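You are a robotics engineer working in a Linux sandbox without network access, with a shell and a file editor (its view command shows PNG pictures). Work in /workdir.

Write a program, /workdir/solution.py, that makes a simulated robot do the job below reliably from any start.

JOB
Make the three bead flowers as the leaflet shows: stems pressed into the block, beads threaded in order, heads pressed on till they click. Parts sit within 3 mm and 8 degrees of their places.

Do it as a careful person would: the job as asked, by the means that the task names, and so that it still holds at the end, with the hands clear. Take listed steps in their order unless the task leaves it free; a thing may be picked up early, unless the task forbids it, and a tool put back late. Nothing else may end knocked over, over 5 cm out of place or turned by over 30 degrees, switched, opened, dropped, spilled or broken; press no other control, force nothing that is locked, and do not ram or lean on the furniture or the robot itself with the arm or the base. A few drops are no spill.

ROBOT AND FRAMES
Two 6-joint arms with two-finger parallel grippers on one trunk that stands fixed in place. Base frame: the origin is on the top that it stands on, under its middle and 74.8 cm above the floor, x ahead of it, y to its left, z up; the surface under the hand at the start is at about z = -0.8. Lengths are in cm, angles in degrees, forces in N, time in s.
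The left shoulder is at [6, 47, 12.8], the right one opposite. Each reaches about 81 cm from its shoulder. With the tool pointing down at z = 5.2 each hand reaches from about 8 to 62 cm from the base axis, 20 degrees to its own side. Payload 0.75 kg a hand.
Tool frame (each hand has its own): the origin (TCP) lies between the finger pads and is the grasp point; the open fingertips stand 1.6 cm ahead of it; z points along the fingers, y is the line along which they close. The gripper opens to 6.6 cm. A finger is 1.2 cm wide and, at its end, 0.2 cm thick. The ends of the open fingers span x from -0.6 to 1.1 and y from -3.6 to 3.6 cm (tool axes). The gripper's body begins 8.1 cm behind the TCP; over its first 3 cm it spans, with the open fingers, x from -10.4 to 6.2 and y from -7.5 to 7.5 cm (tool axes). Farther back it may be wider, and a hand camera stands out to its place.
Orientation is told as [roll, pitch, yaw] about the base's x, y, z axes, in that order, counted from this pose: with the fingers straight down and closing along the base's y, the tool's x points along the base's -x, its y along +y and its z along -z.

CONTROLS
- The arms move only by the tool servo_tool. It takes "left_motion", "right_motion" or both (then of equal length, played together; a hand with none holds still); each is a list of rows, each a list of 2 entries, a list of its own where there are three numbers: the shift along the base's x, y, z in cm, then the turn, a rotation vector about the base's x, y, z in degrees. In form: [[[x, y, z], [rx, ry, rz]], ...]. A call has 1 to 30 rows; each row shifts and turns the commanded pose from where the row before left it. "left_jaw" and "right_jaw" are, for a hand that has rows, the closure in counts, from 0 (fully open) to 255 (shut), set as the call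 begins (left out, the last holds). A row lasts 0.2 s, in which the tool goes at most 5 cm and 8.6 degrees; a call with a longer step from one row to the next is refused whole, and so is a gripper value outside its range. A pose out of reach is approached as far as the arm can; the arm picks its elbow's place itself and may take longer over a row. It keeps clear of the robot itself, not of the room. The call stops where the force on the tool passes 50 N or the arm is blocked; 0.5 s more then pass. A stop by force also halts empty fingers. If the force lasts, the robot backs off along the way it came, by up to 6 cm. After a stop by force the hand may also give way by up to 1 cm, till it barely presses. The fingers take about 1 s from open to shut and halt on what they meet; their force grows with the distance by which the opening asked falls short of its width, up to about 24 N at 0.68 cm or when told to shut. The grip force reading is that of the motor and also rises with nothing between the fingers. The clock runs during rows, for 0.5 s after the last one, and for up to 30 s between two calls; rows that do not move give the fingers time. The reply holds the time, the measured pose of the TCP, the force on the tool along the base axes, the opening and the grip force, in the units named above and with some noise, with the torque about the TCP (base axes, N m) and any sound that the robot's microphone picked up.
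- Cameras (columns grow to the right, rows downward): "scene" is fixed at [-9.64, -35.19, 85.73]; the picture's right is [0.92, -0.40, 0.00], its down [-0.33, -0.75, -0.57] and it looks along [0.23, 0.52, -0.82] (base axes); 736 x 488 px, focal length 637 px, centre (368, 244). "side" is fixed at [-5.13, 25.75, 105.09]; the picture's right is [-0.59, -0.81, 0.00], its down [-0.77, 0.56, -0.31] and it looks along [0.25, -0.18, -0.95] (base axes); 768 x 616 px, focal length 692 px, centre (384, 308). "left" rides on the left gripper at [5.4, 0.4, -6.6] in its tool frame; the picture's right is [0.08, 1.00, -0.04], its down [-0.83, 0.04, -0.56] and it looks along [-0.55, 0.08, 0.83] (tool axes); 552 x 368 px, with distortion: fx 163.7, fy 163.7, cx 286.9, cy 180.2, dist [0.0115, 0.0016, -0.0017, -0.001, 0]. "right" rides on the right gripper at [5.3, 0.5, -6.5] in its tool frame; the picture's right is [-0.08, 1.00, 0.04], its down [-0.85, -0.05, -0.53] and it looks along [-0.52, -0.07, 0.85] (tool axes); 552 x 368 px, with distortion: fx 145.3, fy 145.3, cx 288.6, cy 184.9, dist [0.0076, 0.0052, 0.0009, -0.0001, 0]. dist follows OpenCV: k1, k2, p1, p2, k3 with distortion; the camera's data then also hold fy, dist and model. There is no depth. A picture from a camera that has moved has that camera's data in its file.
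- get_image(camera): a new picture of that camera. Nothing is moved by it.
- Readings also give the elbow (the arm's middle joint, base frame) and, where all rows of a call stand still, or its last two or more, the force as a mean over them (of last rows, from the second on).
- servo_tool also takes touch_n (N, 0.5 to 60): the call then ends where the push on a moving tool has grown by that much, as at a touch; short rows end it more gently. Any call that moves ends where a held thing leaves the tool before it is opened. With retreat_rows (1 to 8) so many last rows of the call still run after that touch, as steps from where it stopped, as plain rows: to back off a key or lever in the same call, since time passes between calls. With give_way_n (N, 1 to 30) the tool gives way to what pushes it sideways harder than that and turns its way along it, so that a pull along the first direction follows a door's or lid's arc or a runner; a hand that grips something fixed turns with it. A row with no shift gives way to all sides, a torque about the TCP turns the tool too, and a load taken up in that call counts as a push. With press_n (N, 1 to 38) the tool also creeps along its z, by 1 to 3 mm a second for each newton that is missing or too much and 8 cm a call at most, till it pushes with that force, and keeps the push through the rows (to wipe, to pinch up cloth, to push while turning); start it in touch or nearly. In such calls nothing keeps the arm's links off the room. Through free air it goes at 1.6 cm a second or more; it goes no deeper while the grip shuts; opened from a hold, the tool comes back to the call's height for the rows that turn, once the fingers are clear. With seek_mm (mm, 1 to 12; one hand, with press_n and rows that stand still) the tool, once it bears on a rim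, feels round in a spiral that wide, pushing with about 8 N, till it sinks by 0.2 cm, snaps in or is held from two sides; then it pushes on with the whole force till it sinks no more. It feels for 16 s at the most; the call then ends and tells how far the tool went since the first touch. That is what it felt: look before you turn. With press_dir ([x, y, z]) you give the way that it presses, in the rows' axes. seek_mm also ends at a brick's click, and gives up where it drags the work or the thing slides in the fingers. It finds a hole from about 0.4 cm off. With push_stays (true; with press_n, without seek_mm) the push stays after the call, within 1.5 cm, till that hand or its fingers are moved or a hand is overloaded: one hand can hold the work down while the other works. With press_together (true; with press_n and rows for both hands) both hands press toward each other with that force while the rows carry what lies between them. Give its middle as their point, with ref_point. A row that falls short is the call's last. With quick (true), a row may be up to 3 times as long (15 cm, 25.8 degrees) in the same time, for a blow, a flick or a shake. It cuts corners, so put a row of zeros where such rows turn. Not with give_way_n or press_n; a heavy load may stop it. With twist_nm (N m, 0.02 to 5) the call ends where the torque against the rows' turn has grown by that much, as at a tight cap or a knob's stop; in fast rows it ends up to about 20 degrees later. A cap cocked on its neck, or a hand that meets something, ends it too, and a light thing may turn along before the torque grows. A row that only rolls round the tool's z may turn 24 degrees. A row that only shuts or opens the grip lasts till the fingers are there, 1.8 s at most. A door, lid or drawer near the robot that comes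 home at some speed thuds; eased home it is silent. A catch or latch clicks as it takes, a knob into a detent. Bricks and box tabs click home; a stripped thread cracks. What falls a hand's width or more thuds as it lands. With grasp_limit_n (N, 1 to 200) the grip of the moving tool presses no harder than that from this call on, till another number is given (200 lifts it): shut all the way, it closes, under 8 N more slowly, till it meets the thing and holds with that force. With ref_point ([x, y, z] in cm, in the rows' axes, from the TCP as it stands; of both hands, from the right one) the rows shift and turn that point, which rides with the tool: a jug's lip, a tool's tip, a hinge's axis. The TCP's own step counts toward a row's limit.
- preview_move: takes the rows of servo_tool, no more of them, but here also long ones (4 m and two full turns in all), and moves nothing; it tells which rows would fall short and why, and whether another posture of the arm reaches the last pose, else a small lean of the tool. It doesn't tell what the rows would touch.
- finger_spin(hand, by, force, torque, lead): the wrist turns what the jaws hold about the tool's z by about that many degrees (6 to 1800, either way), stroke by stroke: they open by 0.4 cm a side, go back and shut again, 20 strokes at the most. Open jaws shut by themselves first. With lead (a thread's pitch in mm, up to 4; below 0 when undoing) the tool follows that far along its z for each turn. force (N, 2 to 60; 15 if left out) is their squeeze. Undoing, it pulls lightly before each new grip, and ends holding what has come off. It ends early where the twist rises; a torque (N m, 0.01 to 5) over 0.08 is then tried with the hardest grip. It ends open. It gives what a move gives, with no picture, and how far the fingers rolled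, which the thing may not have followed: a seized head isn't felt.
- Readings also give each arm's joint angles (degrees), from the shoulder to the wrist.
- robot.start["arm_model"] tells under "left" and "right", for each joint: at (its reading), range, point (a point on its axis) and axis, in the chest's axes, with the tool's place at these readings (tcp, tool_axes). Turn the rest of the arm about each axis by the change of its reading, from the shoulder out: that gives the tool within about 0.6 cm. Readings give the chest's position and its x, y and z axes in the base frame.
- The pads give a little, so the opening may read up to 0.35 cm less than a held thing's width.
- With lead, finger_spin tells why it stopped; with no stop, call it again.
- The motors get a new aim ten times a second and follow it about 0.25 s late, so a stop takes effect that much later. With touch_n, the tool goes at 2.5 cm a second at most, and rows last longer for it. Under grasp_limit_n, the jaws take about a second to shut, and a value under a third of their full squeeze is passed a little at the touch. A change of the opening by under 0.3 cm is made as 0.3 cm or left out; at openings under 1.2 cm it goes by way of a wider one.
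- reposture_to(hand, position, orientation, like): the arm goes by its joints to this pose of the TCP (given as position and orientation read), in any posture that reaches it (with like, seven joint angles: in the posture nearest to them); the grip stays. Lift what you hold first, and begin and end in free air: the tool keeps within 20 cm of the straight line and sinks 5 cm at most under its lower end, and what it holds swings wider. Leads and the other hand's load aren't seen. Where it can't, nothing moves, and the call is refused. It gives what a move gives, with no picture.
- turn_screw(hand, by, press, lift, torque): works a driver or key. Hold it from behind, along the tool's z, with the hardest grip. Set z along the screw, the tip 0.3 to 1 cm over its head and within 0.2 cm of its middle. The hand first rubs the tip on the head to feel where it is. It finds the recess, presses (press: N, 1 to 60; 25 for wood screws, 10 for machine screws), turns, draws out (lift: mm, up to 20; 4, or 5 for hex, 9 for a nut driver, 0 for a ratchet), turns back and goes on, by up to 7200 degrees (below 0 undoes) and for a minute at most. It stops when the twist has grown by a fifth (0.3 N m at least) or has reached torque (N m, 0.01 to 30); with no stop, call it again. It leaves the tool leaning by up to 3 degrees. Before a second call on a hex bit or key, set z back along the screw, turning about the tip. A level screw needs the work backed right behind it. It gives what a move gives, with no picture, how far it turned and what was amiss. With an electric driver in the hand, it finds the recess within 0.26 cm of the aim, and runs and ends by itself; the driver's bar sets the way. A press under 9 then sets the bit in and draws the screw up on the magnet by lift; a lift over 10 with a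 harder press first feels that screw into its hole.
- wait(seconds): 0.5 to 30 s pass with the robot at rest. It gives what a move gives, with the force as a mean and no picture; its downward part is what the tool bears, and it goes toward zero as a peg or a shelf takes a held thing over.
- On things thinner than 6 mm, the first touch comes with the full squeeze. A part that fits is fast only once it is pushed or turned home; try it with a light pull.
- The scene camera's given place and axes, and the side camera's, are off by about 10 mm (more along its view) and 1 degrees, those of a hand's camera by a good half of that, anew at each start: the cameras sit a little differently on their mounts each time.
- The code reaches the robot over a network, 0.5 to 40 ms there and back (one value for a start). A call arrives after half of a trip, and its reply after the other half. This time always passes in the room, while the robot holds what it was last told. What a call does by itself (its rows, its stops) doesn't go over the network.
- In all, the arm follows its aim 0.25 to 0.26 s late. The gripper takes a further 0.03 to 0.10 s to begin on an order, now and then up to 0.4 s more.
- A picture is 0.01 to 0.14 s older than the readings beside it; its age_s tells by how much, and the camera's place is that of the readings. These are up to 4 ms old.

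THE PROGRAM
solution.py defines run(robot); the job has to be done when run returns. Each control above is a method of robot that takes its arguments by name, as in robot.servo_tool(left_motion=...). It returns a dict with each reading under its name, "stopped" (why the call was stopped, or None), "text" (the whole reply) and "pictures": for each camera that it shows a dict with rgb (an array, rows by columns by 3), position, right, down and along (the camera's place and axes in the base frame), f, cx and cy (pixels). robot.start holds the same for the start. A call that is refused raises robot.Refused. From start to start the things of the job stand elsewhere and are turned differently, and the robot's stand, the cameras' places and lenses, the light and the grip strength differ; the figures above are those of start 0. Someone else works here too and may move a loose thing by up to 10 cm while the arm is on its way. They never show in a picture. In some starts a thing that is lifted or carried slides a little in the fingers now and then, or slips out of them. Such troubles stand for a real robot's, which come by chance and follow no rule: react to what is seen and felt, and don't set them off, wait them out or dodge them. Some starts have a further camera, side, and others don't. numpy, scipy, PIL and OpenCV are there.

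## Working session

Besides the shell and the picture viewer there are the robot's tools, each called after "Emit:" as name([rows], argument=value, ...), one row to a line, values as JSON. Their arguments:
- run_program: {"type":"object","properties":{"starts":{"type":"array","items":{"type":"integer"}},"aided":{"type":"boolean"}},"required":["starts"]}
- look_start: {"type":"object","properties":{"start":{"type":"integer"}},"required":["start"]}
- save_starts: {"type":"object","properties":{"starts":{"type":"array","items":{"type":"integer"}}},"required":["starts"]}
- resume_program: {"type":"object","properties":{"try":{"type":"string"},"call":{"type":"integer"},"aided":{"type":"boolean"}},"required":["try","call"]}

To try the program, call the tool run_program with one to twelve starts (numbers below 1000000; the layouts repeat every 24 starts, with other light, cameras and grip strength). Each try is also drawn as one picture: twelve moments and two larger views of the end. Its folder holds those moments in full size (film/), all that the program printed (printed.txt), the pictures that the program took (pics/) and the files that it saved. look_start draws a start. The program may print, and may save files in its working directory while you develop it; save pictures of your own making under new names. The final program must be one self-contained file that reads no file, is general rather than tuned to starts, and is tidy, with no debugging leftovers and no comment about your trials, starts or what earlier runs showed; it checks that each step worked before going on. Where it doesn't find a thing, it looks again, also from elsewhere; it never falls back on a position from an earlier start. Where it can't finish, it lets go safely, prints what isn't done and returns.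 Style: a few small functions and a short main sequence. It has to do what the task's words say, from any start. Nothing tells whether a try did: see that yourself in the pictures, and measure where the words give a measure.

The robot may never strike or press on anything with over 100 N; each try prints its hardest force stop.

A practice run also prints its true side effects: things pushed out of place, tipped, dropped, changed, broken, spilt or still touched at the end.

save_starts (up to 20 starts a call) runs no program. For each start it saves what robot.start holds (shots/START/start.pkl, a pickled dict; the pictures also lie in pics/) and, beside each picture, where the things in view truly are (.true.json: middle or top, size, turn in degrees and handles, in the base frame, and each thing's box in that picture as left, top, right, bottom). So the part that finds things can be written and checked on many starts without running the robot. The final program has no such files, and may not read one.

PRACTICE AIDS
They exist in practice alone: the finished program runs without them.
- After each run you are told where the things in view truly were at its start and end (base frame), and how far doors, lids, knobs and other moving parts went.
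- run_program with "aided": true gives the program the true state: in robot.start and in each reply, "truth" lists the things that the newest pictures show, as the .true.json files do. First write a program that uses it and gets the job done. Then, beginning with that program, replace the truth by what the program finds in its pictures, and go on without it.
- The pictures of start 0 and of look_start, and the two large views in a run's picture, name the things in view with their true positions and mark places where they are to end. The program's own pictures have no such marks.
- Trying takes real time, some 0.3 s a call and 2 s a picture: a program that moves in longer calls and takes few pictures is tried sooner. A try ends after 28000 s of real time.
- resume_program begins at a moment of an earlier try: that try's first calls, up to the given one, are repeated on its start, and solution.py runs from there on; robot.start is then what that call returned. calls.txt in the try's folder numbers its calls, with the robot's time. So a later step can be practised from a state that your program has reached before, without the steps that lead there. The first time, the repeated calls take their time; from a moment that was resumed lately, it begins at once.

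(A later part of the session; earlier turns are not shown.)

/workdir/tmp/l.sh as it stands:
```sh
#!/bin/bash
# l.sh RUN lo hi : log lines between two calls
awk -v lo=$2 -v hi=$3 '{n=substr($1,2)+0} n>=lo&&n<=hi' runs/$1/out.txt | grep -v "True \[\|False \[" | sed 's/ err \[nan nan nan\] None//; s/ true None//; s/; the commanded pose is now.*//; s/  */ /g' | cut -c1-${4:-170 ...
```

Emit:
run_program(starts=[143,136,150,151,152,153])

```text
start 143: the program ran to its end; ended at 1818 s after 1468 calls; force stops 0; side effects: none; picture: runs/037_start143/film.png
truly, at the start (base frame, cm): flower block middle [38.4, 15.2, 1.4], turned -99.0 degrees; round bead middle [28.8, 13.5, 0.8], turned -58.0 degrees; disc bead middle [35.7, 31.7, 0.4], turned 141.0 degrees; round bead middle [19.0, 6.9, 0.8], turned -92.0 degrees; cube bead middle [14.9, 9.5, 0.8], turned -4.0 degrees; round bead middle [29.0, 7.8, 0.8], turned -141.0 degrees; barrel bead middle [56.6, 44.3, 1.1], turned -4.0 degrees; disc bead middle [59.6, 32.3, 0.4], turned 155.0 degrees; round bead middle [25.6, 45.4, 0.8], turned -11.0 degrees; barrel bead middle [30.4, 21.0, 1.1], turned -87.0 degrees; round bead middle [23.5, 36.2, 0.8], turned 114.0 degrees; cube bead middle [28.7, -7.1, 0.8], turned 146.0 degrees; round bead middle [46.6, -15.0, 0.8], turned -51.0 degrees; short stem middle [45.6, 49.6, 4.9], turned 153.0 degrees; forget-me-not head middle [42.5, -6.1, 1.2], turned 127.0 degrees; long stem middle [50.7, 46.9, 7.1], turned -117.0 degrees
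truly, at the end (base frame, cm): flower block middle [38.3, 15.3, 1.4], turned -98.0 degrees; round bead middle [28.8, 13.5, 0.8], turned -58.0 degrees; disc bead middle [35.4, 30.9, 0.4], turned 132.0 degrees; round bead middle [19.0, 6.9, 0.8], turned -92.0 degrees; cube bead middle [14.9, 9.5, 0.8], turned -4.0 degrees; round bead middle [29.0, 7.8, 0.8], turned -141.0 degrees; barrel bead middle [56.6, 44.3, 1.1], turned -4.0 degrees; disc bead middle [59.6, 32.3, 0.4], turned 155.0 degrees; round bead middle [25.6, 45.4, 0.8], turned -11.0 degrees; barrel bead middle [30.4, 21.0, 1.1], turned -87.0 degrees; round bead middle [23.5, 36.2, 0.8], turned 114.0 degrees; cube bead middle [28.7, -7.1, 0.8], turned 146.0 degrees; round bead middle [46.6, -15.0, 0.8], turned -51.0 degrees; short stem middle [16.6, 17.8, 0.1], turned -124.0 degrees; forget-me-not head middle [42.5, -6.1, 1.2], turned 127.0 degrees; long stem middle [28.2, 6.6, 1.9], turned -42.0 degrees

start 136: the program ran to its end; ended at 1159 s after 968 calls; force stops 1, the hardest at 69 N; side effects: none; picture: runs/037_start136/film.png
truly, at the start (base frame, cm): flower block middle [32.7, 27.2, 0.8], turned -93.0 degrees; round bead middle [29.2, 4.9, 0.2], turned 74.0 degrees; disc bead middle [41.8, 23.1, -0.2], turned -103.0 degrees; round bead middle [12.4, 23.9, 0.2], turned 12.0 degrees; cube bead middle [20.2, -0.1, 0.2], turned 63.0 degrees; round bead middle [39.7, 8.8, 0.2], turned -139.0 degrees; barrel bead middle [23.3, 11.5, 0.5], turned 86.0 degrees; disc bead middle [36.9, 47.2, -0.2], turned 46.0 degrees; round bead middle [44.4, 18.7, 0.2], turned 71.0 degrees; barrel bead middle [23.9, 17.6, 0.5], turned 109.0 degrees; round bead middle [42.2, 37.1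, 0.2], turned -90.0 degrees; cube bead middle [30.6, -3.6, 0.2], turned 99.0 degrees; round bead middle [22.3, 22.3, 0.2], turned 151.0 degrees; short stem middle [22.1, 59.8, 4.6], turned 115.0 degrees; forget-me-not head middle [24.2, 51.1, 0.7], turned 11.0 degrees; long stem middle [34.4, 56.8, 7.1], turned -103.0 degrees
truly, at the end (base frame, cm): flower block middle [32.9, 27.2, 0.8], turned -93.0 degrees; round bead middle [29.2, 4.9, 0.2], turned 74.0 degrees; disc bead middle [41.8, 23.1, -0.2], turned -103.0 degrees; round bead middle [12.4, 23.9, 0.2], turned 12.0 degrees; cube bead middle [20.2, -0.1, 0.2], turned 63.0 degrees; round bead middle [39.7, 8.8, 0.2], turned -139.0 degrees; barrel bead middle [23.3, 11.5, 0.5], turned 86.0 degrees; disc bead middle [36.9, 47.2, -0.2], turned 46.0 degrees; round bead middle [44.3, 18.5, 0.2], turned 72.0 degrees; barrel bead middle [23.9, 17.6, 0.5], turned 109.0 degrees; round bead middle [42.2, 37.1, 0.2], turned -90.0 degrees; cube bead middle [30.6, -3.6, 0.2], turned 99.0 degrees; round bead middle [22.3, 22.3, 0.2], turned 151.0 degrees; short stem middle [31.0, 40.4, -0.5], turned -49.0 degrees; forget-me-not head middle [24.2, 51.1, 0.7], turned 11.0 degrees; long stem middle [32.9, 27.2, 7.6], turned -96.0 degrees

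start 150: the program ran to its end; ended at 765 s after 708 calls; force stops 0; side effects: none; picture: runs/037_start150/film.png
truly, at the start (base frame, cm): flower block middle [29.5, 16.5, 1.3], turned 162.0 degrees; round bead middle [56.2, 38.2, 0.7], turned -53.0 degrees; disc bead middle [11.9, 1.0, 0.3], turned 31.0 degrees; round bead middle [27.0, 42.1, 0.7], turned -93.0 degrees; cube bead middle [31.3, -15.0, 0.7], turned 156.0 degrees; round bead middle [35.9, -6.4, 0.7], turned 144.0 degrees; barrel bead middle [11.1, 35.0, 1.0], turned 50.0 degrees; disc bead middle [19.8, 32.8, 0.3], turned -178.0 degrees; round bead middle [19.0, -7.5, 0.7], turned -146.0 degrees; barrel bead middle [26.1, 1.8, 1.0], turned -36.0 degrees; round bead middle [10.5, -4.1, 0.7], turned -2.0 degrees; cube bead middle [42.7, -12.7, 0.7], turned 79.0 degrees; round bead middle [34.2, -10.9, 0.7], turned -171.0 degrees; short stem middle [31.4, 54.6, 5.0], turned 105.0 degrees; forget-me-not head middle [43.7, 27.2, 1.2], turned -10.0 degrees; long stem middle [37.2, 52.6, 7.5], turned -108.0 degrees
truly, at the end (base frame, cm): flower block middle [29.3, 16.4, 1.3], turned 162.0 degrees; round bead middle [56.2, 38.2, 0.7], turned -53.0 degrees; disc bead middle [11.9, 1.0, 0.3], turned 31.0 degrees; round bead middle [27.0, 42.1, 0.7], turned -93.0 degrees; cube bead middle [31.3, -15.0, 0.7], turned 156.0 degrees; round bead middle [35.9, -6.4, 0.7], turned 144.0 degrees; barrel bead middle [11.1, 35.0, 1.0], turned 50.0 degrees; disc bead middle [19.8, 32.8, 0.3], turned -178.0 degrees; round bead middle [19.0, -7.5, 0.7], turned -146.0 degrees; barrel bead middle [26.1, 1.8, 1.0], turned -36.0 degrees; round bead middle [10.5, -4.1, 0.7], turned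 -2.0 degrees; cube bead middle [42.7, -12.7, 0.7], turned 79.0 degrees; round bead middle [34.2, -10.9, 0.7], turned -171.0 degrees; short stem middle [36.3, 14.0, 5.5], turned 44.0 degrees; forget-me-not head middle [36.3, 14.0, 10.5], turned -28.0 degrees; long stem middle [29.3, 16.4, 7.9], turned -107.0 degrees

start 151: the program ran to its end; ended at 1005 s after 761 calls; force stops 0; side effects: fl medium was dropped, not set down; picture: runs/037_start151/film.png
truly, at the start (base frame, cm): flower block middle [33.6, 4.7, 0.9], turned -12.0 degrees; round bead middle [40.9, -4.4, 0.4], turned 43.0 degrees; disc bead middle [17.1, 21.4, 0.0], turned 73.0 degrees; round bead middle [35.1, -11.8, 0.4], turned 132.0 degrees; cube bead middle [39.1, 20.7, 0.4], turned -10.0 degrees; round bead middle [21.7, 28.2, 0.4], turned 18.0 degrees; barrel bead middle [29.3, -17.0, 0.7], turned 20.0 degrees; disc bead middle [50.7, 46.1, 0.0], turned 52.0 degrees; round bead middle [30.2, -7.9, 0.4], turned 141.0 degrees; barrel bead middle [18.6, 8.2, 0.7], turned 37.0 degrees; round bead middle [27.1, -4.8, 0.4], turned -129.0 degrees; cube bead middle [38.4, -19.6, 0.4], turned -128.0 degrees; round bead middle [26.0, 17.7, 0.4], turned 8.0 degrees; short stem middle [43.3, 34.6, 4.3], turned 89.0 degrees; forget-me-not head middle [53.3, -22.3, 0.8], turned -50.0 degrees; long stem middle [54.5, 34.9, 6.5], turned -88.0 degrees
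truly, at the end (base frame, cm): flower block middle [33.7, 4.7, 0.9], turned -13.0 degrees; round bead middle [40.9, -4.4, 0.4], turned 43.0 degrees; disc bead middle [17.1, 21.4, 0.0], turned 73.0 degrees; round bead middle [35.1, -11.8, 0.4], turned 132.0 degrees; cube bead middle [39.1, 20.7, 0.4], turned -10.0 degrees; round bead middle [21.7, 28.2, 0.4], turned 18.0 degrees; barrel bead middle [29.3, -17.0, 0.7], turned 20.0 degrees; disc bead middle [50.7, 46.1, 0.0], turned 52.0 degrees; round bead middle [30.2, -7.9, 0.4], turned 141.0 degrees; barrel bead middle [18.6, 8.2, 0.7], turned 37.0 degrees; round bead middle [27.1, -4.8, 0.4], turned -129.0 degrees; cube bead middle [38.4, -19.6, 0.4], turned -128.0 degrees; round bead middle [26.0, 17.7, 0.4], turned 8.0 degrees; short stem middle [27.2, 6.2, 4.7], turned -162.0 degrees; forget-me-not head middle [27.2, 6.2, 9.2], turned -65.0 degrees; long stem middle [33.7, 4.7, 6.8], turned -129.0 degrees

start 152: the program ran to its end; ended at 796 s after 736 calls; force stops 0; side effects: none; picture: runs/037_start152/film.png
truly, at the start (base frame, cm): flower block middle [27.0, 20.6, 1.4], turned 166.0 degrees; round bead middle [21.5, 11.3, 0.8], turned 34.0 degrees; disc bead middle [34.4, -11.7, 0.3], turned 23.0 degrees; round bead middle [48.7, 38.2, 0.8], turned 70.0 degrees; cube bead middle [50.1, 27.4, 0.8], turned 70.0 degrees; round bead middle [26.1, 6.4, 0.8], turned -100.0 degrees; barrel bead middle [26.9, 11.4, 1.1], turned 0.0 degrees; disc bead middle [37.6, 33.2, 0.3], turned -108.0 degrees; round bead middle [26.7, 29.1, 0.8], turned -39.0 degrees; barrel bead middle [43.7, 11.0, 1.1], turned -122.0 degrees; round bead middle [34.1, -7.1, 0.8], turned 117.0 degrees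; cube bead middle [15.2, 8.9, 0.8], turned -6.0 degrees; round bead middle [32.5, -3.2, 0.8], turned -111.0 degrees; short stem middle [49.1, 46.6, 5.2], turned -58.0 degrees; forget-me-not head middle [44.1, 1.7, 1.3], turned -154.0 degrees; long stem middle [55.2, 44.8, 7.7], turned -106.0 degrees
truly, at the end (base frame, cm): flower block middle [26.3, 20.9, 1.4], turned 166.0 degrees; round bead middle [21.5, 11.3, 0.8], turned 34.0 degrees; disc bead middle [34.4, -11.7, 0.3], turned 23.0 degrees; round bead middle [48.7, 38.2, 0.8], turned 70.0 degrees; cube bead middle [50.1, 27.4, 0.8], turned 70.0 degrees; round bead middle [26.1, 6.4, 0.8], turned -100.0 degrees; barrel bead middle [26.9, 11.4, 1.1], turned 0.0 degrees; disc bead middle [37.6, 33.2, 0.3], turned -108.0 degrees; round bead middle [26.7, 29.1, 0.8], turned -39.0 degrees; barrel bead middle [43.7, 11.0, 1.1], turned -122.0 degrees; round bead middle [34.1, -7.1, 0.8], turned 117.0 degrees; cube bead middle [15.2, 8.9, 0.8], turned -6.0 degrees; round bead middle [32.5, -3.2, 0.8], turned -111.0 degrees; short stem middle [33.6, 19.0, 5.7], turned 132.0 degrees; forget-me-not head middle [33.6, 19.0, 10.8], turned -134.0 degrees; long stem middle [26.3, 20.9, 8.1], turned -168.0 degrees

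start 153: the program ran to its end; ended at 718 s after 646 calls; force stops 0; side effects: none; picture: runs/037_start153/film.png
truly, at the start (base frame, cm): flower block middle [18.7, 21.6, 1.0], turned -106.0 degrees; round bead middle [34.7, 20.9, 0.4], turned 147.0 degrees; disc bead middle [31.1, 11.9, -0.1], turned 31.0 degrees; round bead middle [48.4, 53.9, 0.4], turned -104.0 degrees; cube bead middle [8.2, 10.7, 0.3], turned -99.0 degrees; round bead middle [31.3, 6.3, 0.4], turned 1.0 degrees; barrel bead middle [43.9, 37.5, 0.6], turned 174.0 degrees; disc bead middle [25.9, 40.5, -0.1], turned -17.0 degrees; round bead middle [42.6, 17.2, 0.4], turned -24.0 degrees; barrel bead middle [49.6, 12.5, 0.6], turned -150.0 degrees; round bead middle [54.3, 52.0, 0.4], turned -59.0 degrees; cube bead middle [36.5, 1.2, 0.3], turned 167.0 degrees; round bead middle [29.7, -5.7, 0.4], turned 85.0 degrees; short stem middle [21.7, 55.5, 4.8], turned 94.0 degrees; forget-me-not head middle [28.3, 47.6, 0.8], turned -152.0 degrees; long stem middle [33.8, 60.7, 7.3], turned -66.0 degrees
truly, at the end (base frame, cm): flower block middle [18.7, 21.4, 1.0], turned -106.0 degrees; round bead middle [34.7, 20.9, 0.4], turned 147.0 degrees; disc bead middle [31.1, 11.9, -0.1], turned 31.0 degrees; round bead middle [48.4, 53.9, 0.4], turned -104.0 degrees; cube bead middle [8.2, 10.7, 0.3], turned -99.0 degrees; round bead middle [31.3, 6.3, 0.4], turned 1.0 degrees; barrel bead middle [43.9, 37.5, 0.6], turned 174.0 degrees; disc bead middle [25.9, 40.5, -0.1], turned -17.0 degrees; round bead middle [42.6, 17.2, 0.4], turned -24.0 degrees; barrel bead middle [49.6, 12.5, 0.6], turned -150.0 degrees; round bead middle [54.3, 52.0, 0.4], turned -59.0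 degrees; cube bead middle [36.5, 1.2, 0.3], turned 167.0 degrees; round bead middle [29.7, -5.7, 0.4], turned 85.0 degrees; forget-me-not head middle [20.8, 28.6, 10.4], turned 166.0 degrees; long stem middle [18.7, 21.4, 7.7], turned -76.0 degrees; tulip head middle [18.7, 21.4, 16.3], turned -37.0 degrees
```

```bash
cd /workdir && for s in 143 136 150 151 152 153; do echo "== $s"; grep -E "DROP|MOVE.*stem|TROUB|GIVEUP|snap|CRASH|force" runs/037_start$s/out.txt | grep -v PRESS | sed -E 's/ [0-9]+s\]/]/; s/TROUBLE Trouble with the [a-z]+ [a-z]+:/T/; s/\[[-0-9. ]{8,}\]//g; s/MOVE ([a-z]{3})[a-z]* stem (.)[a-z]*/\1 \2/; s/ +!! ..heard: snap../ SNAP/' | cut -c1-70 | tr '\n' ' '; echo; done; sh tmp/l.sh 037_start153 120 200 | cut -c1-140 | head -40
```

```text
== 143
[52] yel l mount 1.72  0 ->  0 [68] DROP yellow stem  [70] T slipped [122] yel l shift 79.79  -20 ->  -20 [152] yel l shift 12.41  30 ->  -60 [197] yel l mount 0.75  0 ->  -1 [239] T the yellow stem did not click [299] T the yellow stem is not on its flower [351] yel l shift 44.80  20 ->  20 [381] yel l shift 17.86  -40 ->  70 [425] yel l mount 0.75  0 ->  1 [455] T the yellow stem is not on its flower [505] yel l shift 52.26  -30 ->  60 [550] yel l mount 0.79  0 ->  -5 [580] T the yellow stem is not on its flower [632] yel l shift 17.72  45 ->  -45 [678] yel l mount 0.75  0 ->  1 [771] T the yellow stem is not on its flower [845] yel l shift 47.52  40 ->  40 [865] T stopped in row 2 (left hand): the held thing left the tool; th [917] yel l shift 44.70  30 ->  30 [937] T the fingers have no good hold of the yellow stem [987] yel l shift 40.79  -10 ->  -10 [1017] GIVEUP the yellow stem could not be mounted [1019] ora l mount 1.68  0 ->  0 [1072] SNAP [1074] gre l mount 1.58  0 ->  5 [1089] DROP green stem  [1091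] T slipped [1143] gre l shift 60.07  30 ->  -59 [1189] gre l mount 0.76  0 ->  -2 [1219] T the green stem is not on its flower [1271] T the green stem is not in sight [1324] T the green stem is not in sight [1375] T the green stem is not in sight [1428] T the green stem is not in sight [1428] GIVEUP the green stem could not be handled [1463] SNAP 
== 136
[52] yel l mount 1.51  0 ->  0 [68] DROP yellow stem  [70] T slipped [120] T no way to get at the yellow stem [169] T no way to get at the yellow stem [220] T no way to get at the yellow stem [269] T no way to get at the yellow stem [269] GIVEUP the yellow stem could not be handled [271] ora l mount 1.51  0 ->  1 [326] SNAP [328] gre l mount 1.51  0 ->  -1 [343] DROP green stem  [345] T slipped [395] gre l shift 20.31  20 ->  -73 [415]    !! ['stopped: stopped in row 1 (left hand): the force on the  [415] T stopped in row 1 (left hand): the force on the tool passed its [467] gre l shift 25.37  10 ->  -82 [513] gre l mount 0.84  2 ->  -8 [543] T the green stem is not on its flower [595] gre l shift 24.99  -10 ->  -10 [626] gre l shift 17.15  40 ->  -65 [640] T something is in the hand's way [693] gre l shift 14.34  -20 ->  70 [738] gre l mount 0.76  0 ->  -2 [779] SNAP [839] SNAP [964] SNAP 
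== 150
[52] yel l mount 2.51  0 ->  -1 [68] DROP yellow stem  [70] T slipped [122] yel l shift 15.53  -20 ->  71 [167] yel l mount 0.75  0 ->  -1 [260] SNAP [262] ora l mount 2.33  -10 ->  -12 [277] DROP orange stem  [279] T slipped [331] ora l shift 32.84  20 ->  -72 [377] ora l mount 0.76  0 ->  3 [515] SNAP [517] gre l mount 1.83  0 ->  -1 [572] SNAP [608] SNAP [643] SNAP [703] SNAP 
== 151
[52] yel l mount 1.50  0 ->  0 [68] DROP yellow stem  [70] T slipped [122] yel l shift 15.52  -20 ->  68 [136] T the yellow stem is no longer where it was [188] yel l shift 23.77  -10 ->  79 [233] yel l mount 0.75  -1 ->  -1 [291] SNAP [293] ora l mount 2.52  10 ->  11 [308] DROP orange stem  [310] T slipped [358] T the orange stem is not in sight [411] T the orange stem is not in sight [464] T the orange stem is not in sight [515] T the orange stem is not in sight [515] GIVEUP the orange stem could not be handled [517] gre l mount 1.99  10 ->  11 [589] SNAP [659] SNAP [757] SNAP 
== 152
[52] yel l mount 1.83  0 ->  1 [68] DROP yellow stem  [70] T slipped [118] yel l shift 40.42  -30 ->  -30 [149] yel l shift 12.40  30 ->  -59 [193] yel l mount 0.75  1 ->  0 [327] SNAP [329] ora l mount 1.51  0 ->  1 [344] DROP orange stem  [346] T slipped [398] ora l shift 19.36  10 ->  -81 [444] ora l mount 0.75  2 ->  0 [519] SNAP [521] gre l mount 1.56  0 ->  2 [573] SNAP [608] SNAP [644] SNAP [731] SNAP 
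== 153
[52] yel l mount 1.59  0 ->  -1 [123] SNAP [125] ora l mount 1.73  0 ->  -1 [140] DROP orange stem  [142] T slipped [194] ora l shift 29.86  10 ->  10 [224] ora l shift 13.89  20 ->  -72 [270] ora l mount 0.76  0 ->  2 [311] SNAP [313] gre l mount 2.46  -10 ->  -11 [328] DROP green stem  [330] T slipped [382] gre l shift 17.65  -20 ->  -20 [411] gre l shift 13.69  20 ->  -72 [456] gre l mount 0.78  0 ->  4 [497] SNAP [532] SNAP [567] SNAP [641] SNAP 
[121 138s] press 6.00 7.20 [-0.1 0.19 0.15]
[122 138s] press 10.00 14.90 [-0.05 0.01 0.16]
[123 139s] !! ['heard: snap']
[123 139s] press 14.00 14.40 [-0.09 0.11 0.05]
[125 141s] MOVE orange stem left mount 1.73 [27.74 57.71 12.07] 0 -> [16.64 13.9 12.6 ] -1
[132 148s] see 3 moved [-0.21 -0.12 0.11] lean 0.43 cert 0.86
[138 154s] grip miss [-0.03 0.04 -0.1 ] gap 0.51 0.62 push 1.30
[140 157s] DROP orange stem [33.15 42.35 18.66]
[142 159s] TROUBLE Trouble with the orange stem: slipped
[194 222s] block 0.95
[194 222s] orange stem [42.62 40.74 -0.44] 1.62 0.32 0.35
[194 222s] orange stem [-3.65 21.28 -0.08] 2.58 0.56 0.13
[194 222s] orange stem [22.22 29.75 -0.7 ] 1.37 0.34 0.12
[194 222s] orange stem [47.62 40.43 -0.7 ] 88.04 0.98 1.04
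[194 222s] SCENE scale 1.08 table -0.74 missing [] lying ['red head', 'orange stem'] [1, 0, 0]
[194 222s] MOVE orange stem left shift 29.86 [45.38 40.82 0.47] 10 -> [36.61 41.98 0.72] 10
```

```bash
cd /workdir && rm -f tmp/tulips.pkl; cat mk.sh; wc -l src/*.py
```

```text
#!/bin/bash
# mk.sh [extra files]: development build; mk.sh final: clean build
if [ "$1" = final ]; then cat src/*.py | grep -v '#DEV' > solution.py; else cat src/*.py exp/notes.py "$@" exp/dev.py > solution.py; fi
  304 src/a_arm.py
  210 src/b_view.py
   79 src/c_cal.py
  152 src/d_parts.py
  129 src/e_survey.py
  306 src/f_scene.py
  280 src/g_plan.py
  218 src/h_act.py
  166 src/i_main.py
 1844 total
```

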